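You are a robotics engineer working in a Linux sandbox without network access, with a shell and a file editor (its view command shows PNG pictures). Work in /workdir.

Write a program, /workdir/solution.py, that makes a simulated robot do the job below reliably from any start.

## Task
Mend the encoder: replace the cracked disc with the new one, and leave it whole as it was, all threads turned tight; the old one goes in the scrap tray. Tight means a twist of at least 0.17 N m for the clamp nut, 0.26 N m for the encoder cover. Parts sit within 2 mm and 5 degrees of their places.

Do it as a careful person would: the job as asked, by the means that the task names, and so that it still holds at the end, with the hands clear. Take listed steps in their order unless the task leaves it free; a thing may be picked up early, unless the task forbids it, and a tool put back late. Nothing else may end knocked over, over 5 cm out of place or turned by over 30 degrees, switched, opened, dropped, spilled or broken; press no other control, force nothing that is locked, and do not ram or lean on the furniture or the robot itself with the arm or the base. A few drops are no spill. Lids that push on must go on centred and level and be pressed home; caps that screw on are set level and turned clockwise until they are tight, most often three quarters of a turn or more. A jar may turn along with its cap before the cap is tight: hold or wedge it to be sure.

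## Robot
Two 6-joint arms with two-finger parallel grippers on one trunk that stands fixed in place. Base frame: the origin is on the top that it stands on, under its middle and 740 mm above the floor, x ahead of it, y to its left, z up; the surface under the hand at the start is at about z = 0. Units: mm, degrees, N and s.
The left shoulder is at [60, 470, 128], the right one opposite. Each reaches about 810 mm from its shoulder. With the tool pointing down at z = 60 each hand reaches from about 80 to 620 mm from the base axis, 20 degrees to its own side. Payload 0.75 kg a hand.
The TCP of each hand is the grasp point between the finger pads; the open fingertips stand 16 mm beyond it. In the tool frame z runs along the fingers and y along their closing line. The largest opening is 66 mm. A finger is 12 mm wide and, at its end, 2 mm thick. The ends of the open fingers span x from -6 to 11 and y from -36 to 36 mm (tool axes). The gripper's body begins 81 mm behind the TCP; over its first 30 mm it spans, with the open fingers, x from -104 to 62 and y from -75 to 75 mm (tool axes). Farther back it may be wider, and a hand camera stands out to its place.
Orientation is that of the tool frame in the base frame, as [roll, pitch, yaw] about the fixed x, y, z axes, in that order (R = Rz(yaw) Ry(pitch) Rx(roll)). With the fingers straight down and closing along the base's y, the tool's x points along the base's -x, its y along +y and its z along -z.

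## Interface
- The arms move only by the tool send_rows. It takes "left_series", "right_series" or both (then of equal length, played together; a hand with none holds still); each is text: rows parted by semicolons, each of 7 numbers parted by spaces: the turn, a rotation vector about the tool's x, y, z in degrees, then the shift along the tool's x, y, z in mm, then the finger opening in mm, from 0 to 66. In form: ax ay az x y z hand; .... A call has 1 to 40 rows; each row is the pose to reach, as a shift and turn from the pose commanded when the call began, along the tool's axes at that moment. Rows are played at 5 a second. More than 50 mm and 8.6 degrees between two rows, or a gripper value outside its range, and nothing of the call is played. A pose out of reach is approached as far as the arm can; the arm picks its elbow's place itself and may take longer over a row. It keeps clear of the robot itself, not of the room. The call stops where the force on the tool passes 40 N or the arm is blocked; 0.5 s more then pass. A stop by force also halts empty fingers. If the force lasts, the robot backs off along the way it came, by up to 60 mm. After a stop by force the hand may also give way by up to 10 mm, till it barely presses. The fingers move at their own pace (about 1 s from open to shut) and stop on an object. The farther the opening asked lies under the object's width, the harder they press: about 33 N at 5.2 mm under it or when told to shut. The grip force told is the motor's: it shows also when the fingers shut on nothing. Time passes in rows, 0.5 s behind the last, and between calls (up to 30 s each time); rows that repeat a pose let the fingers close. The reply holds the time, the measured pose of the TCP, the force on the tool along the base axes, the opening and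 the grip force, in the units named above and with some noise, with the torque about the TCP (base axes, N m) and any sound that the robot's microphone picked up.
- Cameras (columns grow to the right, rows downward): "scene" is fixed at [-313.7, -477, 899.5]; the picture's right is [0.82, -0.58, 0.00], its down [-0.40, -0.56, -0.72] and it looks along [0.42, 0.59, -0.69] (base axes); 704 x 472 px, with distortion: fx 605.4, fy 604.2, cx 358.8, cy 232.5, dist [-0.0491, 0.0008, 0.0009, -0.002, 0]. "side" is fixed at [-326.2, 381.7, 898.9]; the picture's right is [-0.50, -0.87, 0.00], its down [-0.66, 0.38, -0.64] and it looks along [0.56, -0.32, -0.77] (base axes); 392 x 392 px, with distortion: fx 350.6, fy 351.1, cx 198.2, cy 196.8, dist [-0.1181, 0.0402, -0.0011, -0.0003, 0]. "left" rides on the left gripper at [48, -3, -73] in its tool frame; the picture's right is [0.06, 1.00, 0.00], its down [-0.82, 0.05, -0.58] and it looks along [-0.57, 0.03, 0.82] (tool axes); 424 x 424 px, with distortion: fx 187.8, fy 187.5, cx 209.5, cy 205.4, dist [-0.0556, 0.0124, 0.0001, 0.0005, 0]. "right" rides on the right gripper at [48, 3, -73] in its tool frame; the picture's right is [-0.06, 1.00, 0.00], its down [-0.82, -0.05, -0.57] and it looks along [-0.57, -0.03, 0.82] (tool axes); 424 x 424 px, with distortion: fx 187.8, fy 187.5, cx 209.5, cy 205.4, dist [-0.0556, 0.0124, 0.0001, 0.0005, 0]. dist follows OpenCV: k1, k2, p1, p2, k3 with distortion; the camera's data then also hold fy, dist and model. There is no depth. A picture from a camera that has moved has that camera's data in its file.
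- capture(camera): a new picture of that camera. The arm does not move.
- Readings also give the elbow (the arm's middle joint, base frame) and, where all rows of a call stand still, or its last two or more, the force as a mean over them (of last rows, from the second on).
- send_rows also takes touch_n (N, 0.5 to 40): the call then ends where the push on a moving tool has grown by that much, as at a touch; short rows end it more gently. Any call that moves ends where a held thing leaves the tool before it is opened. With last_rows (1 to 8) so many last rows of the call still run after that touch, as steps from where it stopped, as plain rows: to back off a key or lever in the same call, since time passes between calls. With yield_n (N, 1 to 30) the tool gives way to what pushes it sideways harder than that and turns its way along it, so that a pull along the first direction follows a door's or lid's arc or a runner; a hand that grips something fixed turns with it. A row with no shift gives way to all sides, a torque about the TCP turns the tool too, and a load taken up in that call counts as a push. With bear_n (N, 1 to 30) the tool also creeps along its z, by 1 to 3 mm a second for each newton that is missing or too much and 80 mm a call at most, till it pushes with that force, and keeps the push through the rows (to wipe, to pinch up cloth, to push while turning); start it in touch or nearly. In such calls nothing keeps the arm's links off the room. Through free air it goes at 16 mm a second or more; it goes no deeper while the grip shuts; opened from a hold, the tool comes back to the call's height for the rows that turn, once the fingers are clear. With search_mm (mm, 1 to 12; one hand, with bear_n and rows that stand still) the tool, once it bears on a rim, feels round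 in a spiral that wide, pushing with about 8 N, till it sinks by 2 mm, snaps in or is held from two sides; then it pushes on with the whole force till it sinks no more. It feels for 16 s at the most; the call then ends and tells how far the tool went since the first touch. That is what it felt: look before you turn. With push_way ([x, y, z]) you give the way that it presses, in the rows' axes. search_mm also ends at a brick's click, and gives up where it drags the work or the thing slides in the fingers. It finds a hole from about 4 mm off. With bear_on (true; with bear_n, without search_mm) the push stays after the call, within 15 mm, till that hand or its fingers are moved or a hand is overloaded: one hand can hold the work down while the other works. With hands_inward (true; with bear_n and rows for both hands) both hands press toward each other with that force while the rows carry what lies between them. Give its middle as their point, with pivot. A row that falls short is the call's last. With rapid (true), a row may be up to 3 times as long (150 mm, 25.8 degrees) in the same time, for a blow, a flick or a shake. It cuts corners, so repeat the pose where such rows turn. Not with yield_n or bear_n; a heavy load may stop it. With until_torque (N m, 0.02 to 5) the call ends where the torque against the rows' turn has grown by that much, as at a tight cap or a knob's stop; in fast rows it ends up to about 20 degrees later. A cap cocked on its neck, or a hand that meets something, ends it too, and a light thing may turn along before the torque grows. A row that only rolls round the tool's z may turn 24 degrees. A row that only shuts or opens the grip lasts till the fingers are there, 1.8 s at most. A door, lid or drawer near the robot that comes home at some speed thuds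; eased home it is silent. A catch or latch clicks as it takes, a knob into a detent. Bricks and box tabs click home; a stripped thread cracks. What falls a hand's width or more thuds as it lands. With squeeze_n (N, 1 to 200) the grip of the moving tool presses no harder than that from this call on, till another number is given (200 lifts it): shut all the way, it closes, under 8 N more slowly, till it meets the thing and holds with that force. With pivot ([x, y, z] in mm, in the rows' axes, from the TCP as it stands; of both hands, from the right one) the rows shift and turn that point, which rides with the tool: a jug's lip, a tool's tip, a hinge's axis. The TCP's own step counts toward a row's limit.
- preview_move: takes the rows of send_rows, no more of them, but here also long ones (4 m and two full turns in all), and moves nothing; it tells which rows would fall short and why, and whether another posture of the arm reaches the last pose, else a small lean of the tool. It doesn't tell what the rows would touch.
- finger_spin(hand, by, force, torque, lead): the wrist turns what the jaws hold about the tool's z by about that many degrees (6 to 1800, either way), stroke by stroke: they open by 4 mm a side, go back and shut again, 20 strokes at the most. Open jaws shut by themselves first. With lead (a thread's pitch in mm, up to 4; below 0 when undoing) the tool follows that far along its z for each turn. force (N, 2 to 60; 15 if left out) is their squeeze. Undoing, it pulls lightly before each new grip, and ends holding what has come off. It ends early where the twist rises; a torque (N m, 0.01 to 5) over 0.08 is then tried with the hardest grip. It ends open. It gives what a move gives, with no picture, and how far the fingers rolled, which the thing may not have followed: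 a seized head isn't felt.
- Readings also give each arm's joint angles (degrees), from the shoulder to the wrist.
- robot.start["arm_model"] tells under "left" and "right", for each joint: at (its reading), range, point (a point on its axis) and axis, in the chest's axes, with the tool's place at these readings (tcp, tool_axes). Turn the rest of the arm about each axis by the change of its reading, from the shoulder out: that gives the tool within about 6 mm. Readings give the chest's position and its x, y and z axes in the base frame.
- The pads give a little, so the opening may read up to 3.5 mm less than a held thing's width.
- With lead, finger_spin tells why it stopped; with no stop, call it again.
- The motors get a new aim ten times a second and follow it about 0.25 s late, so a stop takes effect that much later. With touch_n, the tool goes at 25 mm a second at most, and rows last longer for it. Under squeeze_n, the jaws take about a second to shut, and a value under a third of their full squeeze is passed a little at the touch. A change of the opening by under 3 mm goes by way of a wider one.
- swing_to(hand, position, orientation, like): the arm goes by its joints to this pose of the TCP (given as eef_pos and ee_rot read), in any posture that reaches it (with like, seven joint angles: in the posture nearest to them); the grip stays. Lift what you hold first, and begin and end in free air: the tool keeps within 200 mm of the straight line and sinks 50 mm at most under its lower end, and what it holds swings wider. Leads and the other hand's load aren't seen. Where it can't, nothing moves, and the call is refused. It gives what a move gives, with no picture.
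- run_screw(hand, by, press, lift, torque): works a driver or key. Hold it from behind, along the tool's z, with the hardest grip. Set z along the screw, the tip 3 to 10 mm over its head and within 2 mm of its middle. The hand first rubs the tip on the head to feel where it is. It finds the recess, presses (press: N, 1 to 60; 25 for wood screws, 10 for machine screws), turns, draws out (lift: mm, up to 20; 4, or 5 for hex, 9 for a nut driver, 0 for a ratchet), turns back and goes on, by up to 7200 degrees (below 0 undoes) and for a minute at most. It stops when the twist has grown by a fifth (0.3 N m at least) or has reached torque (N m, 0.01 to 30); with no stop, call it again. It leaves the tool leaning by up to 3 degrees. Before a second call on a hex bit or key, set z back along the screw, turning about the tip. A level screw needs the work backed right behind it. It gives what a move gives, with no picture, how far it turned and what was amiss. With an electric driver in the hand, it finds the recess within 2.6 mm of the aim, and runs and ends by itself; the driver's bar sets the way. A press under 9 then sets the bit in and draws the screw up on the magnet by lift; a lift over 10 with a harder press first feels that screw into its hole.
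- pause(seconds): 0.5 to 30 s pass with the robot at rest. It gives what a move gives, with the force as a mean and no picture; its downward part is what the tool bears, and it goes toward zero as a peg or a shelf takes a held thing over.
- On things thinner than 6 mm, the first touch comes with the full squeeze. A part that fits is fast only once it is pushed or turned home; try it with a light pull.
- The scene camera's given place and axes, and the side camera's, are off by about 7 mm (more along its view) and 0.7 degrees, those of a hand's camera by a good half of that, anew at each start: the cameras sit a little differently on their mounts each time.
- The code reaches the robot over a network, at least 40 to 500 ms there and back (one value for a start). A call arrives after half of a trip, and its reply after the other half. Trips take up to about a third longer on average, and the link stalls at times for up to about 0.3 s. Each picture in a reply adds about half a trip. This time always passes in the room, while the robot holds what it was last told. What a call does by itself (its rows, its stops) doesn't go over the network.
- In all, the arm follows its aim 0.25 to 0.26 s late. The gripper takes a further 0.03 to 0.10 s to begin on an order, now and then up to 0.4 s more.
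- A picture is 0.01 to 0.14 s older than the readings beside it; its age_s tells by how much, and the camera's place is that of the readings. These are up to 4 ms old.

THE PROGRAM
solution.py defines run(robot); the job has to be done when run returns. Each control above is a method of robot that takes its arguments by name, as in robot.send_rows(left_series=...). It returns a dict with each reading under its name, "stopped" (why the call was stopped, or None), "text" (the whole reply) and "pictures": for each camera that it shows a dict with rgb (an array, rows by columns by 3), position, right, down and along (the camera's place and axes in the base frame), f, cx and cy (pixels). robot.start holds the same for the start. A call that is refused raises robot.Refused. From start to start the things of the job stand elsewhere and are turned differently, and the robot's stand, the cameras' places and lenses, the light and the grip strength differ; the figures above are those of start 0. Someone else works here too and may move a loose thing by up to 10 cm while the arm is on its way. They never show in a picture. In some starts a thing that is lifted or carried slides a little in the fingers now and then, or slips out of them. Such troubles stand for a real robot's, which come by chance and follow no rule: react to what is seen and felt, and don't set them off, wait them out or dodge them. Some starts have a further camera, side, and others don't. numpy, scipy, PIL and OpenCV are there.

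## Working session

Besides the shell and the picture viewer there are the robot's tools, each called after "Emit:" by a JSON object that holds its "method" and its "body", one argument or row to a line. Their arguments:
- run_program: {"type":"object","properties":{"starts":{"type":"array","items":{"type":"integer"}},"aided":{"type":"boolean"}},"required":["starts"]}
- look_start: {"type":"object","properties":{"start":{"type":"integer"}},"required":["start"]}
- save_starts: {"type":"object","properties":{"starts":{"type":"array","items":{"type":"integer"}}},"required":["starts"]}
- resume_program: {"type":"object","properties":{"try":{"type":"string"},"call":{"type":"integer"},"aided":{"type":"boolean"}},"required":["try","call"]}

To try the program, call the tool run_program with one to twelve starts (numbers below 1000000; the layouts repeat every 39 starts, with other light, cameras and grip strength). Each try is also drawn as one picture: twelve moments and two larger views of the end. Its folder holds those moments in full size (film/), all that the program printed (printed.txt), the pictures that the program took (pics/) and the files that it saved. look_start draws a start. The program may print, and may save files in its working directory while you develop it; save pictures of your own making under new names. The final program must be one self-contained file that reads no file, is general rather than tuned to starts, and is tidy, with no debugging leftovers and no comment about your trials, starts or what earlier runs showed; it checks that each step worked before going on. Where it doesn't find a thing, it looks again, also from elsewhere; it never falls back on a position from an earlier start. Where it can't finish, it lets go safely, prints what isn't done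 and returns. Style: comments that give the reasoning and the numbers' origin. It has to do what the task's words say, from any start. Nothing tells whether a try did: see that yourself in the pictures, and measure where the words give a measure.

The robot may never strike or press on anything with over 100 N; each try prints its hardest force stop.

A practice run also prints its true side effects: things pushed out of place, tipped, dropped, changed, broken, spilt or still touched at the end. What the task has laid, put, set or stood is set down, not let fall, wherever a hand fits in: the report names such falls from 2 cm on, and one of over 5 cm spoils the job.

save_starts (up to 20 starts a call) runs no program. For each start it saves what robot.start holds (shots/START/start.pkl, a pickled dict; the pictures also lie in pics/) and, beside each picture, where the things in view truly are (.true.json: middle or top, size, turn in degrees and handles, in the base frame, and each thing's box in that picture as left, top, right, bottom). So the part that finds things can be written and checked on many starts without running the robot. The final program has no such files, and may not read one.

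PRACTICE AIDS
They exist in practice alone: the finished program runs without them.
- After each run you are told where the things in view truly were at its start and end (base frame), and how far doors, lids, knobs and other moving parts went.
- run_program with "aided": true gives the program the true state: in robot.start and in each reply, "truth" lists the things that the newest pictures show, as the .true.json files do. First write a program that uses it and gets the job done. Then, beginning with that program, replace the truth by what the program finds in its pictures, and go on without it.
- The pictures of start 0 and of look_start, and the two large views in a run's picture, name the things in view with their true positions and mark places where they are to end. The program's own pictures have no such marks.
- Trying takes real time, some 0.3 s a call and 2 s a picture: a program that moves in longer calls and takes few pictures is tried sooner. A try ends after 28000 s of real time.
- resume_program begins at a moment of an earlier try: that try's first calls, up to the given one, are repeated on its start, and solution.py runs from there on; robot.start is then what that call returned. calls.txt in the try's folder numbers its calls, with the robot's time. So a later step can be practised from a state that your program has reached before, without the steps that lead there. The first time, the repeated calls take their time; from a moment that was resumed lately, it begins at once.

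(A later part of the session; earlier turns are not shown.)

View /workdir/runs/054_start305/film.png

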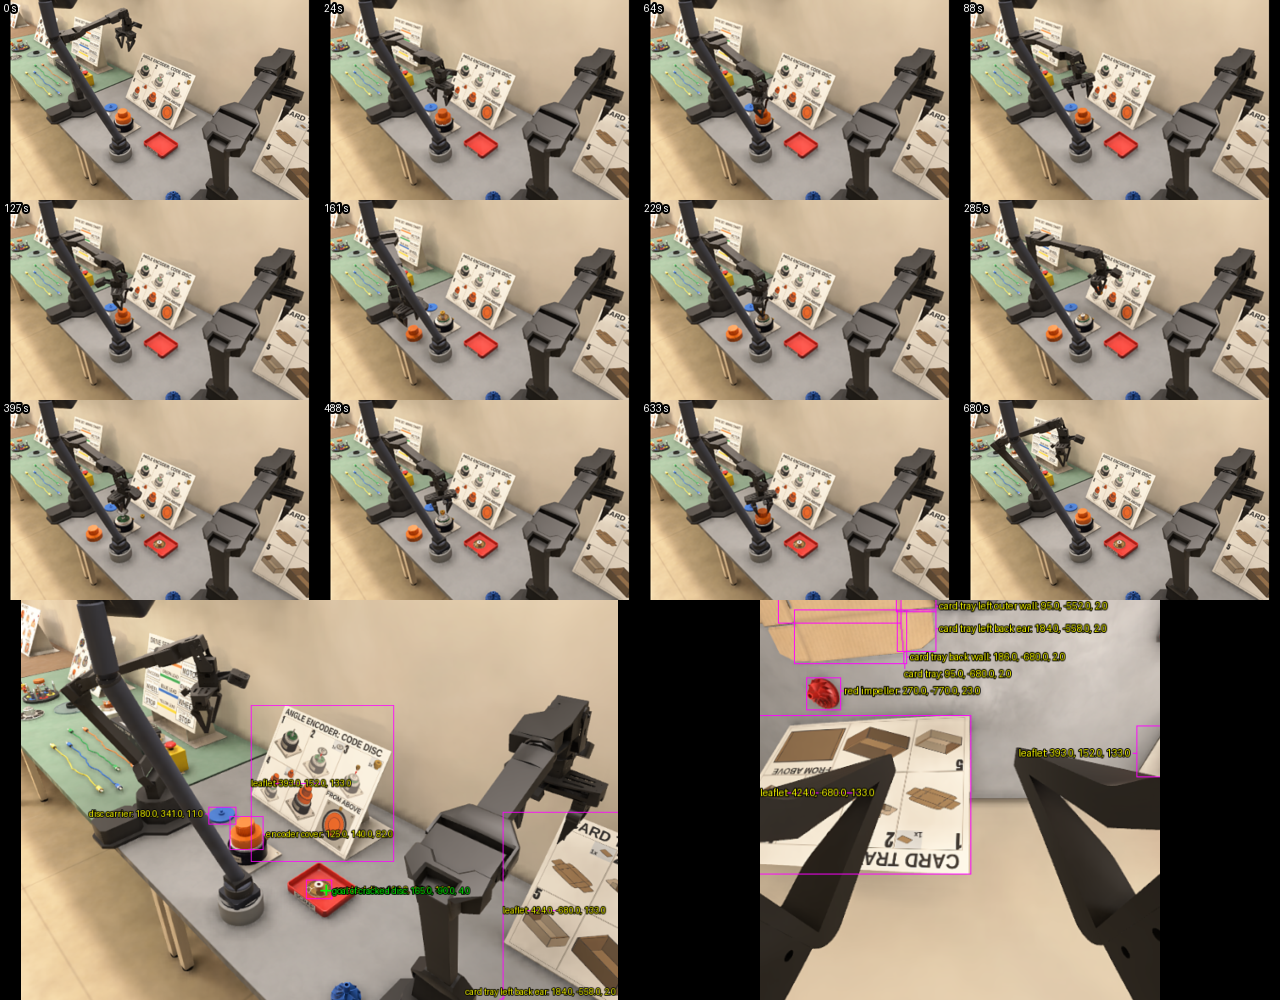

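Emit:
{"method": "run_program", "body": {
  "starts": [312,313,314,315,316,317,318,319,320,321,322,323]
}}

```text
start 312: the program ran to its end; ended at 662 s after 397 calls; force stops 0; side effects: none; picture: runs/055_start312/film.png
truly, at the start (base frame, mm): new disc middle [169.0, 338.0, 8.0], turned -102.0 degrees; encoder cover middle [175.0, 140.0, 82.0], turned -90.0 degrees; encoder scrap top [215.0, -90.0, 4.0], turned -90.0 degrees; leaflet middle [388.0, 174.0, 133.0], turned -88.0 degrees; card tray left back ear middle [234.0, -558.0, 2.0], turned to 0.0 degrees (shut 90.0, open 0.0); card tray left inner wall middle [145.0, -488.0, 2.0], turned to 0.0 degrees (shut 90.0, open 0.0); card tray left wall top middle [145.0, -520.0, 2.0], turned to 0.0 degrees (shut 90.0, open 0.0); leaflet middle [474.0, -680.0, 133.0], turned -90.0 degrees; card tray left outer wall middle [145.0, -552.0, 2.0], turned to 0.0 degrees (shut 90.0, open 0.0); disc carrier middle [102.0, 316.0, 11.0], turned -82.0 degrees; card tray back wall middle [236.0, -680.0, 2.0], turned to 0.0 degrees (shut 90.0, open 0.0); card tray middle [145.0, -680.0, 2.0], turned -90.0 degrees; blue impeller middle [50.0, -320.0, 23.0], turned -79.0 degrees; red impeller middle [320.0, -770.0, 23.0], turned -90.0 degrees
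truly, at the end (base frame, mm): new disc middle [175.0, 140.0, 76.0], turned -133.0 degrees; encoder cover middle [175.0, 140.0, 82.0], turned 30.0 degrees; cracked disc middle [215.0, -74.0, 12.0], turned -94.0 degrees; encoder scrap top [215.0, -90.0, 4.0], turned -90.0 degrees; disc carrier middle [102.0, 316.0, 11.0], turned -82.0 degrees; leaflet middle [388.0, 174.0, 133.0], turned -88.0 degrees; card tray left back ear middle [234.0, -558.0, 2.0], turned to 0.0 degrees (shut 90.0, open 0.0); card tray left inner wall middle [145.0, -488.0, 2.0], turned to 0.0 degrees (shut 90.0, open 0.0); card tray left wall top middle [145.0, -520.0, 2.0], turned to 0.0 degrees (shut 90.0, open 0.0); leaflet middle [474.0, -680.0, 133.0], turned -90.0 degrees; card tray left outer wall middle [145.0, -552.0, 2.0], turned to 0.0 degrees (shut 90.0, open 0.0); card tray back wall middle [236.0, -680.0, 2.0], turned to 0.0 degrees (shut 90.0, open 0.0); card tray middle [145.0, -680.0, 2.0], turned -90.0 degrees; blue impeller middle [50.0, -320.0, 23.0], turned -79.0 degrees; red impeller middle [320.0, -770.0, 23.0], turned -90.0 degrees
truly, parts that move: card tray left back ear turns from 90 (shut) to 0 (open) degrees: 0 at the start, 0 to 0 on the way, 0 at the end; card tray left inner wall turns from 90 (shut) to 0 (open) degrees: 0 at the start, 0 to 0 on the way, 0 at the end; card tray left wall top turns from 90 (shut) to 0 (open) degrees: 0 at the start, 0 to 0 on the way, 0 at the end; card tray left outer wall turns from 90 (shut) to 0 (open) degrees: 0 at the start, 0 to 0 on the way, 0 at the end; card tray back wall turns from 90 (shut) to 0 (open) degrees: 0 at the start, 0 to 0 on the way, 0 at the end
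Mishap: the clamp nut is no longer where it was.
The clamp nut is turned to 0.26 N m.
The cover is turned to 0.39 N m.
Done.
calls 397 pics 82 time 661.5 cpu 28

start 313: the program ran to its end; ended at 622 s after 392 calls; force stops 0; side effects: none; picture: runs/055_start313/film.png
truly, at the start (base frame, mm): new disc middle [222.0, 56.0, 13.0], turned -78.0 degrees; encoder cover middle [175.0, 140.0, 82.0], turned -90.0 degrees; encoder scrap top [215.0, -90.0, 4.0], turned -90.0 degrees; leaflet middle [438.0, 229.0, 133.0], turned -98.0 degrees; scrap tray middle [215.0, -90.0, 12.0], turned -90.0 degrees; disc carrier middle [145.0, 340.0, 11.0], turned -90.0 degrees
truly, at the end (base frame, mm): new disc middle [175.0, 140.0, 76.0], turned -7.0 degrees; encoder cover middle [175.0, 140.0, 82.0], turned 23.0 degrees; cracked disc middle [214.0, -78.0, 12.0], turned -92.0 degrees; encoder scrap top [215.0, -90.0, 4.0], turned -90.0 degrees; disc carrier middle [145.0, 340.0, 11.0], turned -90.0 degrees; card tray left inner wall middle [145.0, -488.0, 2.0], turned to 0.0 degrees (shut 90.0, open 0.0); card tray left wall top middle [145.0, -520.0, 2.0], turned to 0.0 degrees (shut 90.0, open 0.0); leaflet middle [438.0, 229.0, 133.0], turned -98.0 degrees; blue impeller middle [50.0, -320.0, 23.0], turned -79.0 degrees; card tray left back ear middle [234.0, -558.0, 2.0], turned to 0.0 degrees (shut 90.0, open 0.0); card tray left outer wall middle [145.0, -552.0, 2.0], turned to 0.0 degrees (shut 90.0, open 0.0); card tray left front ear middle [56.0, -558.0, 2.0], turned to 0.0 degrees (shut 90.0, open 0.0); scrap tray middle [215.0, -90.0, 12.0], turned -90.0 degrees; card tray back wall middle [236.0, -680.0, 2.0], turned to 0.0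 degrees (shut 90.0, open 0.0); card tray middle [145.0, -680.0, 2.0], turned -90.0 degrees; leaflet middle [474.0, -680.0, 133.0], turned -90.0 degrees
truly, parts that move: card tray left inner wall turns from 90 (shut) to 0 (open) degrees: 0 at the start, 0 to 0 on the way, 0 at the end; card tray left back ear turns from 90 (shut) to 0 (open) degrees: 0 at the start, 0 to 0 on the way, 0 at the end; card tray left outer wall turns from 90 (shut) to 0 (open) degrees: 0 at the start, 0 to 0 on the way, 0 at the end; card tray left front ear turns from 90 (shut) to 0 (open) degrees: 0 at the start, 0 to 0 on the way, 0 at the end; card tray back wall turns from 90 (shut) to 0 (open) degrees: 0 at the start, 0 to 0 on the way, 0 at the end; card tray left wall top turns from 90 (shut) to 0 (open) degrees: 0 at the start, 0 to 0 on the way, 0 at the end
Mishap: the new disc is no longer where it was.
The clamp nut is turned to 0.26 N m.
The cover is turned to 0.49 N m.
Done.
calls 392 pics 84 time 622.1 cpu 27

start 314: the program ran to its end; ended at 650 s after 394 calls; force stops 0; side effects: none; picture: runs/055_start314/film.png
truly, at the start (base frame, mm): new disc middle [273.0, 198.0, 8.0], turned -74.0 degrees; encoder cover middle [175.0, 140.0, 82.0], turned -90.0 degrees; encoder scrap top [215.0, -90.0, 4.0], turned -90.0 degrees; card tray left back ear middle [234.0, -558.0, 2.0], turned to 0.0 degrees (shut 90.0, open 0.0); card tray left inner wall middle [145.0, -488.0, 2.0], turned to 0.0 degrees (shut 90.0, open 0.0); card tray left wall top middle [145.0, -520.0, 2.0], turned to 0.0 degrees (shut 90.0, open 0.0); leaflet middle [474.0, -680.0, 133.0], turned -90.0 degrees; card tray left outer wall middle [145.0, -552.0, 2.0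], turned to 0.0 degrees (shut 90.0, open 0.0); disc carrier middle [145.0, 340.0, 11.0], turned -90.0 degrees; card tray back wall middle [236.0, -680.0, 2.0], turned to 0.0 degrees (shut 90.0, open 0.0); card tray middle [145.0, -680.0, 2.0], turned -90.0 degrees; blue impeller middle [50.0, -320.0, 23.0], turned -79.0 degrees; red impeller middle [320.0, -770.0, 23.0], turned -90.0 degrees; leaflet middle [438.0, 61.0, 133.0], turned -86.0 degrees
truly, at the end (base frame, mm): new disc middle [175.0, 140.0, 76.0], turned -94.0 degrees; encoder cover middle [175.0, 140.0, 82.0], turned 7.0 degrees; cracked disc middle [216.0, -77.0, 12.0], turned -91.0 degrees; encoder scrap top [215.0, -90.0, 4.0], turned -90.0 degrees; disc carrier middle [145.0, 340.0, 11.0], turned -90.0 degrees; card tray left back ear middle [234.0, -558.0, 2.0], turned to 0.0 degrees (shut 90.0, open 0.0); card tray left inner wall middle [145.0, -488.0, 2.0], turned to 0.0 degrees (shut 90.0, open 0.0); card tray left wall top middle [145.0, -520.0, 2.0], turned to 0.0 degrees (shut 90.0, open 0.0); leaflet middle [474.0, -680.0, 133.0], turned -90.0 degrees; card tray left outer wall middle [145.0, -552.0, 2.0], turned to 0.0 degrees (shut 90.0, open 0.0); card tray back wall middle [236.0, -680.0, 2.0], turned to 0.0 degrees (shut 90.0, open 0.0); card tray middle [145.0, -680.0, 2.0], turned -90.0 degrees; blue impeller middle [50.0, -320.0, 23.0], turned -79.0 degrees; leaflet middle [438.0, 61.0, 133.0], turned -86.0 degrees; red impeller middle [320.0, -770.0, 23.0], turned -90.0 degrees
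truly, parts that move: card tray left back ear turns from 90 (shut) to 0 (open) degrees: 0 at the start, 0 to 0 on the way, 0 at the end; card tray left inner wall turns from 90 (shut) to 0 (open) degrees: 0 at the start, 0 to 0 on the way, 0 at the end; card tray left wall top turns from 90 (shut) to 0 (open) degrees: 0 at the start, 0 to 0 on the way, 0 at the end; card tray left outer wall turns from 90 (shut) to 0 (open) degrees: 0 at the start, 0 to 0 on the way, 0 at the end; card tray back wall turns from 90 (shut) to 0 (open) degrees: 0 at the start, 0 to 0 on the way, 0 at the end
The clamp nut is turned to 0.27 N m.
The cover is turned to 0.50 N m.
Done.
calls 394 pics 80 time 649.9 cpu 29

start 315: the program ran to its end; ended at 601 s after 366 calls; force stops 0; side effects: none; picture: runs/055_start315/film.png
truly, at the start (base frame, mm): new disc middle [271.0, 126.0, 8.0], turned 97.0 degrees; encoder cover middle [175.0, 140.0, 82.0], turned -90.0 degrees; encoder scrap top [215.0, -90.0, 4.0], turned -90.0 degrees; leaflet middle [445.0, 139.0, 133.0], turned -85.0 degrees; disc carrier middle [145.0, 340.0, 11.0], turned -90.0 degrees; card tray left back ear middle [234.0, -558.0, 2.0], turned to 0.0 degrees (shut 90.0, open 0.0); card tray left inner wall middle [145.0, -488.0, 2.0], turned to 0.0 degrees (shut 90.0, open 0.0); leaflet middle [474.0, -680.0, 133.0], turned -90.0 degrees; card tray left wall top middle [145.0, -520.0, 2.0], turned to 0.0 degrees (shut 90.0, open 0.0); card tray left outer wall middle [145.0, -552.0, 2.0], turned to 0.0 degrees (shut 90.0, open 0.0); card tray back wall middle [236.0, -680.0, 2.0], turned to 0.0 degrees (shut 90.0, open 0.0); card tray left front ear middle [56.0, -558.0, 2.0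], turned to 0.0 degrees (shut 90.0, open 0.0); card tray middle [145.0, -680.0, 2.0], turned -90.0 degrees; blue impeller middle [50.0, -320.0, 23.0], turned -79.0 degrees; red impeller middle [320.0, -770.0, 23.0], turned -90.0 degrees
truly, at the end (base frame, mm): new disc middle [175.0, 140.0, 76.0], turned 52.0 degrees; encoder cover middle [175.0, 140.0, 82.0], turned 27.0 degrees; cracked disc middle [215.0, -82.0, 12.0], turned -94.0 degrees; encoder scrap top [215.0, -90.0, 4.0], turned -90.0 degrees; disc carrier middle [145.0, 340.0, 11.0], turned -90.0 degrees; card tray left back ear middle [234.0, -558.0, 2.0], turned to 0.0 degrees (shut 90.0, open 0.0); card tray left inner wall middle [145.0, -488.0, 2.0], turned to 0.0 degrees (shut 90.0, open 0.0); leaflet middle [474.0, -680.0, 133.0], turned -90.0 degrees; card tray left wall top middle [145.0, -520.0, 2.0], turned to 0.0 degrees (shut 90.0, open 0.0); card tray left outer wall middle [145.0, -552.0, 2.0], turned to 0.0 degrees (shut 90.0, open 0.0); leaflet middle [445.0, 139.0, 133.0], turned -85.0 degrees; card tray back wall middle [236.0, -680.0, 2.0], turned to 0.0 degrees (shut 90.0, open 0.0); card tray left front ear middle [56.0, -558.0, 2.0], turned to 0.0 degrees (shut 90.0, open 0.0); card tray middle [145.0, -680.0, 2.0], turned -90.0 degrees; blue impeller middle [50.0, -320.0, 23.0], turned -79.0 degrees; red impeller middle [320.0, -770.0, 23.0], turned -90.0 degrees
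truly, parts that move: card tray left back ear turns from 90 (shut) to 0 (open) degrees: 0 at the start, 0 to 0 on the way, 0 at the end; card tray left inner wall turns from 90 (shut) to 0 (open) degrees: 0 at the start, 0 to 0 on the way, 0 at the end; card tray left wall top turns from 90 (shut) to 0 (open) degrees: 0 at the start, 0 to 0 on the way, 0 at the end; card tray left outer wall turns from 90 (shut) to 0 (open) degrees: 0 at the start, 0 to 0 on the way, 0 at the end; card tray back wall turns from 90 (shut) to 0 (open) degrees: 0 at the start, 0 to 0 on the way, 0 at the end; card tray left front ear turns from 90 (shut) to 0 (open) degrees: 0 at the start, 0 to 0 on the way, 0 at the end
The clamp nut is turned to 0.27 N m.
The cover is turned to 0.44 N m.
Done.
calls 366 pics 77 time 600.9 cpu 24

start 316: the program ran to its end; ended at 688 s after 429 calls; force stops 0; side effects: none; picture: runs/055_start316/film.png
truly, at the start (base frame, mm): new disc middle [189.0, 416.0, 8.0], turned -88.0 degrees; encoder cover middle [175.0, 140.0, 82.0], turned -90.0 degrees; encoder scrap top [215.0, -90.0, 4.0], turned -90.0 degrees; card tray left back ear middle [234.0, -558.0, 2.0], turned to 0.0 degrees (shut 90.0, open 0.0); card tray left inner wall middle [145.0, -488.0, 2.0], turned to 0.0 degrees (shut 90.0, open 0.0); leaflet middle [474.0, -680.0, 133.0], turned -90.0 degrees; card tray left wall top middle [145.0, -520.0, 2.0], turned to 0.0 degrees (shut 90.0, open 0.0); card tray left outer wall middle [145.0, -552.0, 2.0], turned to 0.0 degrees (shut 90.0, open 0.0); disc carrier middle [145.0, 340.0, 11.0], turned -90.0 degrees; card tray back wall middle [236.0, -680.0, 2.0], turned to 0.0 degrees (shut 90.0, open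 0.0); card tray left front ear middle [56.0, -558.0, 2.0], turned to 0.0 degrees (shut 90.0, open 0.0); card tray middle [145.0, -680.0, 2.0], turned -90.0 degrees; blue impeller middle [50.0, -320.0, 23.0], turned -79.0 degrees; red impeller middle [320.0, -770.0, 23.0], turned -90.0 degrees
truly, at the end (base frame, mm): new disc middle [175.0, 140.0, 76.0], turned -138.0 degrees; encoder cover middle [175.0, 140.0, 82.0], turned 31.0 degrees; cracked disc middle [216.0, -79.0, 12.0], turned -88.0 degrees; encoder scrap top [215.0, -91.0, 4.0], turned -90.0 degrees; disc carrier middle [145.0, 340.0, 11.0], turned -90.0 degrees; card tray left back ear middle [234.0, -558.0, 2.0], turned to 0.0 degrees (shut 90.0, open 0.0); card tray left inner wall middle [145.0, -488.0, 2.0], turned to 0.0 degrees (shut 90.0, open 0.0); leaflet middle [474.0, -680.0, 133.0], turned -90.0 degrees; card tray left wall top middle [145.0, -520.0, 2.0], turned to 0.0 degrees (shut 90.0, open 0.0); card tray left outer wall middle [145.0, -552.0, 2.0], turned to 0.0 degrees (shut 90.0, open 0.0); card tray back wall middle [236.0, -680.0, 2.0], turned to 0.0 degrees (shut 90.0, open 0.0); card tray left front ear middle [56.0, -558.0, 2.0], turned to 0.0 degrees (shut 90.0, open 0.0); card tray middle [145.0, -680.0, 2.0], turned -90.0 degrees; blue impeller middle [50.0, -320.0, 23.0], turned -79.0 degrees; red impeller middle [320.0, -770.0, 23.0], turned -90.0 degrees
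truly, parts that move: card tray left back ear turns from 90 (shut) to 0 (open) degrees: 0 at the start, 0 to 0 on the way, 0 at the end; card tray left inner wall turns from 90 (shut) to 0 (open) degrees: 0 at the start, 0 to 0 on the way, 0 at the end; card tray left wall top turns from 90 (shut) to 0 (open) degrees: 0 at the start, 0 to 0 on the way, 0 at the end; card tray left outer wall turns from 90 (shut) to 0 (open) degrees: 0 at the start, 0 to 0 on the way, 0 at the end; card tray back wall turns from 90 (shut) to 0 (open) degrees: 0 at the start, 0 to 0 on the way, 0 at the end; card tray left front ear turns from 90 (shut) to 0 (open) degrees: 0 at the start, 0 to 0 on the way, 0 at the end
The clamp nut is turned to 0.27 N m.
The cover is turned to 0.43 N m.
Done.
calls 429 pics 86 time 687.6 cpu 28

start 317: the program ran to its end; ended at 709 s after 405 calls; force stops 0; side effects: none; picture: runs/055_start317/film.png
truly, at the start (base frame, mm): new disc middle [115.0, 226.0, 15.0], turned 73.0 degrees; encoder cover middle [175.0, 140.0, 82.0], turned -90.0 degrees; encoder scrap top [215.0, -90.0, 4.0], turned -90.0 degrees; leaflet middle [382.0, 221.0, 133.0], turned -83.0 degrees; card tray left back ear middle [234.0, -558.0, 2.0], turned to 0.0 degrees (shut 90.0, open 0.0); card tray left inner wall middle [145.0, -488.0, 2.0], turned to 0.0 degrees (shut 90.0, open 0.0); leaflet middle [474.0, -680.0, 133.0], turned -90.0 degrees; card tray left wall top middle [145.0, -520.0, 2.0], turned to 0.0 degrees (shut 90.0, open 0.0); card tray left outer wall middle [145.0, -552.0, 2.0], turned to 0.0 degrees (shut 90.0, open 0.0); disc carrier middle [56.0, 242.0, 11.0], turned -111.0 degrees; card tray back wall middle [236.0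, -680.0, 2.0], turned to 0.0 degrees (shut 90.0, open 0.0); card tray left front ear middle [56.0, -558.0, 2.0], turned to 0.0 degrees (shut 90.0, open 0.0); card tray middle [145.0, -680.0, 2.0], turned -90.0 degrees; blue impeller middle [50.0, -320.0, 23.0], turned -79.0 degrees; red impeller middle [320.0, -770.0, 23.0], turned -90.0 degrees
truly, at the end (base frame, mm): new disc middle [175.0, 140.0, 76.0], turned 141.0 degrees; encoder cover middle [175.0, 140.0, 82.0], turned 28.0 degrees; cracked disc middle [208.0, -80.0, 12.0], turned -90.0 degrees; encoder scrap top [215.0, -90.0, 4.0], turned -90.0 degrees; leaflet middle [382.0, 221.0, 133.0], turned -83.0 degrees; disc carrier middle [56.0, 242.0, 11.0], turned -111.0 degrees; card tray left back ear middle [234.0, -558.0, 2.0], turned to 0.0 degrees (shut 90.0, open 0.0); card tray left inner wall middle [145.0, -488.0, 2.0], turned to 0.0 degrees (shut 90.0, open 0.0); leaflet middle [474.0, -680.0, 133.0], turned -90.0 degrees; card tray left wall top middle [145.0, -520.0, 2.0], turned to 0.0 degrees (shut 90.0, open 0.0); card tray left outer wall middle [145.0, -552.0, 2.0], turned to 0.0 degrees (shut 90.0, open 0.0); card tray back wall middle [236.0, -680.0, 2.0], turned to 0.0 degrees (shut 90.0, open 0.0); card tray left front ear middle [56.0, -558.0, 2.0], turned to 0.0 degrees (shut 90.0, open 0.0); card tray middle [145.0, -680.0, 2.0], turned -90.0 degrees; blue impeller middle [50.0, -320.0, 23.0], turned -79.0 degrees; red impeller middle [320.0, -770.0, 23.0], turned -90.0 degrees
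truly, parts that move: card tray left back ear turns from 90 (shut) to 0 (open) degrees: 0 at the start, 0 to 0 on the way, 0 at the end; card tray left inner wall turns from 90 (shut) to 0 (open) degrees: 0 at the start, 0 to 0 on the way, 0 at the end; card tray left wall top turns from 90 (shut) to 0 (open) degrees: 0 at the start, 0 to 0 on the way, 0 at the end; card tray left outer wall turns from 90 (shut) to 0 (open) degrees: 0 at the start, 0 to 0 on the way, 0 at the end; card tray back wall turns from 90 (shut) to 0 (open) degrees: 0 at the start, 0 to 0 on the way, 0 at the end; card tray left front ear turns from 90 (shut) to 0 (open) degrees: 0 at the start, 0 to 0 on the way, 0 at the end
The clamp nut is turned to 0.26 N m.
The cover is turned to 0.42 N m.
Done.
calls 405 pics 83 time 709.2 cpu 27

start 318: the program ran to its end; ended at 639 s after 380 calls; force stops 0; side effects: none; picture: runs/055_start318/film.png
truly, at the start (base frame, mm): new disc middle [190.0, 371.0, 17.0], turned 167.0 degrees; encoder cover middle [175.0, 140.0, 82.0], turned -90.0 degrees; encoder scrap top [215.0, -90.0, 4.0], turned -90.0 degrees; disc carrier middle [217.0, 393.0, 11.0], turned -64.0 degrees; card tray left back ear middle [234.0, -558.0, 2.0], turned to 0.0 degrees (shut 90.0, open 0.0); card tray left inner wall middle [145.0, -488.0, 2.0], turned to 0.0 degrees (shut 90.0, open 0.0); leaflet middle [474.0, -680.0, 133.0], turned -90.0 degrees; card tray left wall top middle [145.0, -520.0, 2.0], turned to 0.0 degrees (shut 90.0, open 0.0); card tray left outer wall middle [145.0, -552.0, 2.0], turned to 0.0 degrees (shut 90.0, open 0.0); card tray back wall middle [236.0, -680.0, 2.0], turned to 0.0 degrees (shut 90.0, open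 0.0); leaflet middle [401.0, 87.0, 133.0], turned -95.0 degrees; card tray left front ear middle [56.0, -558.0, 2.0], turned to 0.0 degrees (shut 90.0, open 0.0); card tray middle [145.0, -680.0, 2.0], turned -90.0 degrees; blue impeller middle [50.0, -320.0, 23.0], turned -79.0 degrees; red impeller middle [320.0, -770.0, 23.0], turned -90.0 degrees
truly, at the end (base frame, mm): new disc middle [175.0, 140.0, 76.0], turned 122.0 degrees; encoder cover middle [175.0, 140.0, 82.0], turned -8.0 degrees; cracked disc middle [213.0, -72.0, 12.0], turned -93.0 degrees; encoder scrap top [215.0, -90.0, 4.0], turned -90.0 degrees; disc carrier middle [217.0, 393.0, 11.0], turned -64.0 degrees; card tray left back ear middle [234.0, -558.0, 2.0], turned to 0.0 degrees (shut 90.0, open 0.0); card tray left inner wall middle [145.0, -488.0, 2.0], turned to 0.0 degrees (shut 90.0, open 0.0); leaflet middle [474.0, -680.0, 133.0], turned -90.0 degrees; card tray left wall top middle [145.0, -520.0, 2.0], turned to 0.0 degrees (shut 90.0, open 0.0); card tray left outer wall middle [145.0, -552.0, 2.0], turned to 0.0 degrees (shut 90.0, open 0.0); card tray back wall middle [236.0, -680.0, 2.0], turned to 0.0 degrees (shut 90.0, open 0.0); leaflet middle [401.0, 87.0, 133.0], turned -95.0 degrees; card tray left front ear middle [56.0, -558.0, 2.0], turned to 0.0 degrees (shut 90.0, open 0.0); card tray middle [145.0, -680.0, 2.0], turned -90.0 degrees; blue impeller middle [50.0, -320.0, 23.0], turned -79.0 degrees; red impeller middle [320.0, -770.0, 23.0], turned -90.0 degrees
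truly, parts that move: card tray left back ear turns from 90 (shut) to 0 (open) degrees: 0 at the start, 0 to 0 on the way, 0 at the end; card tray left inner wall turns from 90 (shut) to 0 (open) degrees: 0 at the start, 0 to 0 on the way, 0 at the end; card tray left wall top turns from 90 (shut) to 0 (open) degrees: 0 at the start, 0 to 0 on the way, 0 at the end; card tray left outer wall turns from 90 (shut) to 0 (open) degrees: 0 at the start, 0 to 0 on the way, 0 at the end; card tray back wall turns from 90 (shut) to 0 (open) degrees: 0 at the start, 0 to 0 on the way, 0 at the end; card tray left front ear turns from 90 (shut) to 0 (open) degrees: 0 at the start, 0 to 0 on the way, 0 at the end
The clamp nut is turned to 0.26 N m.
Mishap: the cover is no longer where it was.
The cover is turned to 0.56 N m.
Done.
calls 380 pics 83 time 639.3 cpu 35

start 319: the program ran to its end; ended at 650 s after 367 calls; force stops 0; side effects: none; picture: runs/055_start319/film.png
truly, at the start (base frame, mm): new disc middle [232.0, 418.0, 8.0], turned -12.0 degrees; encoder cover middle [175.0, 190.0, 82.0], turned -90.0 degrees; encoder scrap top [215.0, -40.0, 4.0], turned -90.0 degrees; leaflet middle [430.0, 284.0, 133.0], turned -84.0 degrees; card tray left back ear middle [234.0, -508.0, 2.0], turned to 0.0 degrees (shut 90.0, open 0.0); leaflet middle [474.0, -630.0, 133.0], turned -90.0 degrees; card tray left wall top middle [145.0, -470.0, 2.0], turned to 0.0 degrees (shut 90.0, open 0.0); card tray left inner wall middle [145.0, -438.0, 2.0], turned to 0.0 degrees (shut 90.0, open 0.0); card tray left outer wall middle [145.0, -502.0, 2.0], turned to 0.0 degrees (shut 90.0, open 0.0); disc carrier middle [145.0, 390.0, 11.0], turned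 -90.0 degrees; card tray back wall middle [236.0, -630.0, 2.0], turned to 0.0 degrees (shut 90.0, open 0.0); card tray middle [145.0, -630.0, 2.0], turned -90.0 degrees; red impeller middle [320.0, -720.0, 23.0], turned -90.0 degrees; card tray right back ear middle [234.0, -752.0, 2.0], turned to 0.0 degrees (shut 90.0, open 0.0); card tray front wall middle [54.0, -630.0, 2.0], turned to 0.0 degrees (shut 90.0, open 0.0); blue impeller middle [50.0, -270.0, 23.0], turned -79.0 degrees
truly, at the end (base frame, mm): new disc middle [175.0, 190.0, 76.0], turned -64.0 degrees; encoder cover middle [175.0, 190.0, 82.0], turned 27.0 degrees; cracked disc middle [217.0, -32.0, 12.0], turned -96.0 degrees; encoder scrap top [216.0, -42.0, 4.0], turned -90.0 degrees; disc carrier middle [145.0, 390.0, 11.0], turned -90.0 degrees; card tray left back ear middle [234.0, -508.0, 2.0], turned to 0.0 degrees (shut 90.0, open 0.0); leaflet middle [430.0, 284.0, 133.0], turned -84.0 degrees; leaflet middle [474.0, -630.0, 133.0], turned -90.0 degrees; card tray left wall top middle [145.0, -470.0, 2.0], turned to 0.0 degrees (shut 90.0, open 0.0); card tray left inner wall middle [145.0, -438.0, 2.0], turned to 0.0 degrees (shut 90.0, open 0.0); card tray left outer wall middle [145.0, -502.0, 2.0], turned to 0.0 degrees (shut 90.0, open 0.0); card tray back wall middle [236.0, -630.0, 2.0], turned to 0.0 degrees (shut 90.0, open 0.0); card tray middle [145.0, -630.0, 2.0], turned -90.0 degrees; red impeller middle [320.0, -720.0, 23.0], turned -90.0 degrees; card tray right back ear middle [234.0, -752.0, 2.0], turned to 0.0 degrees (shut 90.0, open 0.0); card tray front wall middle [54.0, -630.0, 2.0], turned to 0.0 degrees (shut 90.0, open 0.0)
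truly, parts that move: card tray left back ear turns from 90 (shut) to 0 (open) degrees: 0 at the start, 0 to 0 on the way, 0 at the end; card tray left wall top turns from 90 (shut) to 0 (open) degrees: 0 at the start, 0 to 0 on the way, 0 at the end; card tray left inner wall turns from 90 (shut) to 0 (open) degrees: 0 at the start, 0 to 0 on the way, 0 at the end; card tray left outer wall turns from 90 (shut) to 0 (open) degrees: 0 at the start, 0 to 0 on the way, 0 at the end; card tray back wall turns from 90 (shut) to 0 (open) degrees: 0 at the start, 0 to 0 on the way, 0 at the end; card tray right back ear turns from 90 (shut) to 0 (open) degrees: 0 at the start, 0 to 0 on the way, 0 at the end; card tray front wall turns from 90 (shut) to 0 (open) degrees: 0 at the start, 0 to 0 on the way, 0 at the end
The clamp nut is turned to 0.26 N m.
The cover is turned to 0.48 N m.
Done.
calls 367 pics 79 time 649.7 cpu 23

start 320: the program ran to its end; ended at 762 s after 382 calls; force stops 0; side effects: none; picture: runs/055_start320/film.png
truly, at the start (base frame, mm): new disc middle [59.0, 242.0, 8.0], turned -97.0 degrees; encoder cover middle [125.0, 140.0, 82.0], turned -90.0 degrees; encoder scrap top [165.0, -90.0, 4.0], turned -90.0 degrees; leaflet middle [301.0, 250.0, 133.0], turned -91.0 degrees; leaflet middle [424.0, -680.0, 133.0], turned -90.0 degrees; card tray left back ear middle [184.0, -558.0, 2.0], turned to 0.0 degrees (shut 90.0, open 0.0); card tray left outer wall middle [95.0, -552.0, 2.0], turned to 0.0 degrees (shut 90.0, open 0.0); disc carrier middle [95.0, 340.0, 11.0], turned -90.0 degrees; card tray back wall middle [186.0, -680.0, 2.0], turned to 0.0 degrees (shut 90.0, open 0.0); red impeller middle [270.0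, -770.0, 23.0], turned -90.0 degrees; card tray middle [95.0, -680.0, 2.0], turned -90.0 degrees; card tray left front ear middle [6.0, -558.0, 2.0], turned to 0.0 degrees (shut 90.0, open 0.0)
truly, at the end (base frame, mm): new disc middle [125.0, 140.0, 76.0], turned -74.0 degrees; encoder cover middle [125.0, 140.0, 82.0], turned 32.0 degrees; cracked disc middle [165.0, -78.0, 12.0], turned -90.0 degrees; encoder scrap top [165.0, -90.0, 4.0], turned -90.0 degrees; leaflet middle [301.0, 250.0, 133.0], turned -91.0 degrees; disc carrier middle [95.0, 340.0, 11.0], turned -90.0 degrees; leaflet middle [424.0, -680.0, 133.0], turned -90.0 degrees; card tray left back ear middle [184.0, -558.0, 2.0], turned to 0.0 degrees (shut 90.0, open 0.0); card tray left outer wall middle [95.0, -552.0, 2.0], turned to 0.0 degrees (shut 90.0, open 0.0); card tray back wall middle [186.0, -680.0, 2.0], turned to 0.0 degrees (shut 90.0, open 0.0); red impeller middle [270.0, -770.0, 23.0], turned -90.0 degrees; card tray middle [95.0, -680.0, 2.0], turned -90.0 degrees; card tray left front ear middle [6.0, -558.0, 2.0], turned to 0.0 degrees (shut 90.0, open 0.0)
truly, parts that move: card tray left back ear turns from 90 (shut) to 0 (open) degrees: 0 at the start, 0 to 0 on the way, 0 at the end; card tray left outer wall turns from 90 (shut) to 0 (open) degrees: 0 at the start, 0 to 0 on the way, 0 at the end; card tray back wall turns from 90 (shut) to 0 (open) degrees: 0 at the start, 0 to 0 on the way, 0 at the end; card tray left front ear turns from 90 (shut) to 0 (open) degrees: 0 at the start, 0 to 0 on the way, 0 at the end
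The clamp nut is turned to 0.26 N m.
The cover is turned to 0.44 N m.
Done.
calls 382 pics 80 time 761.7 cpu 25

start 321: the program ran to its end; ended at 714 s after 440 calls; force stops 0; side effects: none; picture: runs/055_start321/film.png
truly, at the start (base frame, mm): new disc middle [-6.0, 344.0, 8.0], turned 3.0 degrees; encoder cover middle [175.0, 140.0, 82.0], turned -90.0 degrees; encoder scrap top [215.0, -90.0, 4.0], turned -90.0 degrees; leaflet middle [417.0, 233.0, 133.0], turned -102.0 degrees; card tray left back ear middle [234.0, -558.0, 2.0], turned to 0.0 degrees (shut 90.0, open 0.0); card tray left inner wall middle [145.0, -488.0, 2.0], turned to 0.0 degrees (shut 90.0, open 0.0); leaflet middle [474.0, -680.0, 133.0], turned -90.0 degrees; card tray left wall top middle [145.0, -520.0, 2.0], turned to 0.0 degrees (shut 90.0, open 0.0); card tray left outer wall middle [145.0, -552.0, 2.0], turned to 0.0 degrees (shut 90.0, open 0.0); disc carrier middle [69.0, 358.0, 11.0], turned -58.0 degrees; card tray back wall middle [236.0, -680.0, 2.0], turned to 0.0 degrees (shut 90.0, open 0.0); card tray middle [145.0, -680.0, 2.0], turned -90.0 degrees; blue impeller middle [50.0, -320.0, 23.0], turned -79.0 degrees; red impeller middle [320.0, -770.0, 23.0], turned -90.0 degrees
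truly, at the end (base frame, mm): new disc middle [175.0, 140.0, 76.0], turned 46.0 degrees; encoder cover middle [175.0, 140.0, 82.0], turned 30.0 degrees; cracked disc middle [207.0, -75.0, 12.0], turned -84.0 degrees; encoder scrap top [215.0, -91.0, 4.0], turned -90.0 degrees; disc carrier middle [69.0, 358.0, 11.0], turned -58.0 degrees; leaflet middle [417.0, 233.0, 133.0], turned -102.0 degrees; card tray left back ear middle [234.0, -558.0, 2.0], turned to 0.0 degrees (shut 90.0, open 0.0); card tray left inner wall middle [145.0, -488.0, 2.0], turned to 0.0 degrees (shut 90.0, open 0.0); leaflet middle [474.0, -680.0, 133.0], turned -90.0 degrees; card tray left wall top middle [145.0, -520.0, 2.0], turned to 0.0 degrees (shut 90.0, open 0.0); card tray left outer wall middle [145.0, -552.0, 2.0], turned to 0.0 degrees (shut 90.0, open 0.0); card tray back wall middle [236.0, -680.0, 2.0], turned to 0.0 degrees (shut 90.0, open 0.0); card tray middle [145.0, -680.0, 2.0], turned -90.0 degrees; blue impeller middle [50.0, -320.0, 23.0], turned -79.0 degrees; red impeller middle [320.0, -770.0, 23.0], turned -90.0 degrees
truly, parts that move: card tray left back ear turns from 90 (shut) to 0 (open) degrees: 0 at the start, 0 to 0 on the way, 0 at the end; card tray left inner wall turns from 90 (shut) to 0 (open) degrees: 0 at the start, 0 to 0 on the way, 0 at the end; card tray left wall top turns from 90 (shut) to 0 (open) degrees: 0 at the start, 0 to 0 on the way, 0 at the end; card tray left outer wall turns from 90 (shut) to 0 (open) degrees: 0 at the start, 0 to 0 on the way, 0 at the end; card tray back wall turns from 90 (shut) to 0 (open) degrees: 0 at the start, 0 to 0 on the way, 0 at the end
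The clamp nut is turned to 0.27 N m.
The cover is turned to 0.43 N m.
Done.
calls 440 pics 87 time 714.0 cpu 28

start 322: the program ran to its end; ended at 799 s after 466 calls; force stops 0; side effects: none; picture: runs/055_start322/film.png
truly, at the start (base frame, mm): new disc middle [40.0, 339.0, 14.0], turned 69.0 degrees; encoder cover middle [175.0, 140.0, 82.0], turned -90.0 degrees; encoder scrap top [215.0, -90.0, 4.0], turned -90.0 degrees; card tray left back ear middle [234.0, -558.0, 2.0], turned to 0.0 degrees (shut 90.0, open 0.0); card tray left inner wall middle [145.0, -488.0, 2.0], turned to 0.0 degrees (shut 90.0, open 0.0); leaflet middle [474.0, -680.0, 133.0], turned -90.0 degrees; card tray left wall top middle [145.0, -520.0, 2.0], turned to 0.0 degrees (shut 90.0, open 0.0); card tray left outer wall middle [145.0, -552.0, 2.0], turned to 0.0 degrees (shut 90.0, open 0.0); card tray back wall middle [236.0, -680.0, 2.0], turned to 0.0 degrees (shut 90.0, open 0.0); card tray middle [145.0, -680.0, 2.0], turned -90.0 degrees; blue impeller middle [50.0, -320.0, 23.0], turned -79.0 degrees; leaflet middle [418.0, 55.0, 133.0], turned -90.0 degrees; red impeller middle [320.0, -770.0, 23.0], turned -90.0 degrees; disc carrier middle [38.0, 287.0, 11.0], turned -87.0 degrees
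truly, at the end (base frame, mm): new disc middle [175.0, 140.0, 76.0], turned 93.0 degrees; encoder cover middle [175.0, 140.0, 82.0], turned 22.0 degrees; cracked disc middle [214.0, -73.0, 12.0], turned -91.0 degrees; encoder scrap top [215.0, -90.0, 4.0], turned -90.0 degrees; disc carrier middle [38.0, 287.0, 11.0], turned -87.0 degrees; card tray left back ear middle [234.0, -558.0, 2.0], turned to 0.0 degrees (shut 90.0, open 0.0); card tray left inner wall middle [145.0, -488.0, 2.0], turned to 0.0 degrees (shut 90.0, open 0.0); leaflet middle [474.0, -680.0, 133.0], turned -90.0 degrees; card tray left wall top middle [145.0, -520.0, 2.0], turned to 0.0 degrees (shut 90.0, open 0.0); card tray left outer wall middle [145.0, -552.0, 2.0], turned to 0.0 degrees (shut 90.0, open 0.0); card tray back wall middle [236.0, -680.0, 2.0], turned to 0.0 degrees (shut 90.0, open 0.0); card tray middle [145.0, -680.0, 2.0], turned -90.0 degrees; leaflet middle [418.0, 55.0, 133.0], turned -90.0 degrees; blue impeller middle [50.0, -320.0, 23.0], turned -79.0 degrees; red impeller middle [320.0, -770.0, 23.0], turned -90.0 degrees
truly, parts that move: card tray left back ear turns from 90 (shut) to 0 (open) degrees: 0 at the start, 0 to 0 on the way, 0 at the end; card tray left inner wall turns from 90 (shut) to 0 (open) degrees: 0 at the start, 0 to 0 on the way, 0 at the end; card tray left wall top turns from 90 (shut) to 0 (open) degrees: 0 at the start, 0 to 0 on the way, 0 at the end; card tray left outer wall turns from 90 (shut) to 0 (open) degrees: 0 at the start, 0 to 0 on the way, 0 at the end; card tray back wall turns from 90 (shut) to 0 (open) degrees: 0 at the start, 0 to 0 on the way, 0 at the end
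Mishap: the new disc has slid in the fingers.
Mishap: the clamp nut is no longer where it was.
The clamp nut is turned to 0.27 N m.
The cover is turned to 0.49 N m.
Done.
calls 466 pics 97 time 798.9 cpu 35

start 323: the program ran to its end; ended at 708 s after 404 calls; force stops 0; side effects: none; picture: runs/055_start323/film.png
truly, at the start (base frame, mm): new disc middle [195.0, 267.0, 13.0], turned -113.0 degrees; encoder cover middle [175.0, 140.0, 82.0], turned -90.0 degrees; encoder scrap top [215.0, -90.0, 4.0], turned -90.0 degrees; leaflet middle [400.0, 257.0, 133.0], turned -82.0 degrees; card tray left back ear middle [234.0, -558.0, 2.0], turned to 0.0 degrees (shut 90.0, open 0.0); disc carrier middle [149.0, 304.0, 11.0], turned -94.0 degrees; card tray left inner wall middle [145.0, -488.0, 2.0], turned to 0.0 degrees (shut 90.0, open 0.0); leaflet middle [474.0, -680.0, 133.0], turned -90.0 degrees; card tray left wall top middle [145.0, -520.0, 2.0], turned to 0.0 degrees (shut 90.0, open 0.0); card tray left outer wall middle [145.0, -552.0, 2.0], turned to 0.0 degrees (shut 90.0, open 0.0); card tray back wall middle [236.0, -680.0, 2.0], turned to 0.0 degrees (shut 90.0, open 0.0); card tray middle [145.0, -680.0, 2.0], turned -90.0 degrees; blue impeller middle [50.0, -320.0, 23.0], turned -79.0 degrees; red impeller middle [320.0, -770.0, 23.0], turned -90.0 degrees
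truly, at the end (base frame, mm): new disc middle [175.0, 140.0, 76.0], turned -138.0 degrees; encoder cover middle [175.0, 140.0, 82.0], turned 31.0 degrees; cracked disc middle [215.0, -72.0, 12.0], turned -93.0 degrees; encoder scrap top [215.0, -90.0, 4.0], turned -90.0 degrees; disc carrier middle [149.0, 304.0, 11.0], turned -95.0 degrees; leaflet middle [400.0, 257.0, 133.0], turned -82.0 degrees; card tray left back ear middle [234.0, -558.0, 2.0], turned to 0.0 degrees (shut 90.0, open 0.0); card tray left inner wall middle [145.0, -488.0, 2.0], turned to 0.0 degrees (shut 90.0, open 0.0); leaflet middle [474.0, -680.0, 133.0], turned -90.0 degrees; card tray left wall top middle [145.0, -520.0, 2.0], turned to 0.0 degrees (shut 90.0, open 0.0); card tray left outer wall middle [145.0, -552.0, 2.0], turned to 0.0 degrees (shut 90.0, open 0.0); card tray back wall middle [236.0, -680.0, 2.0], turned to 0.0 degrees (shut 90.0, open 0.0); card tray middle [145.0, -680.0, 2.0], turned -90.0 degrees; blue impeller middle [50.0, -320.0, 23.0], turned -79.0 degrees; red impeller middle [320.0, -770.0, 23.0], turned -90.0 degrees
truly, parts that move: card tray left back ear turns from 90 (shut) to 0 (open) degrees: 0 at the start, 0 to 0 on the way, 0 at the end; card tray left inner wall turns from 90 (shut) to 0 (open) degrees: 0 at the start, 0 to 0 on the way, 0 at the end; card tray left wall top turns from 90 (shut) to 0 (open) degrees: 0 at the start, 0 to 0 on the way, 0 at the end; card tray left outer wall turns from 90 (shut) to 0 (open) degrees: 0 at the start, 0 to 0 on the way, 0 at the end; card tray back wall turns from 90 (shut) to 0 (open) degrees: 0 at the start, 0 to 0 on the way, 0 at the end
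The clamp nut is turned to 0.28 N m.
The cover is turned to 0.41 N m.
Done.
calls 404 pics 80 time 707.7 cpu 26
```

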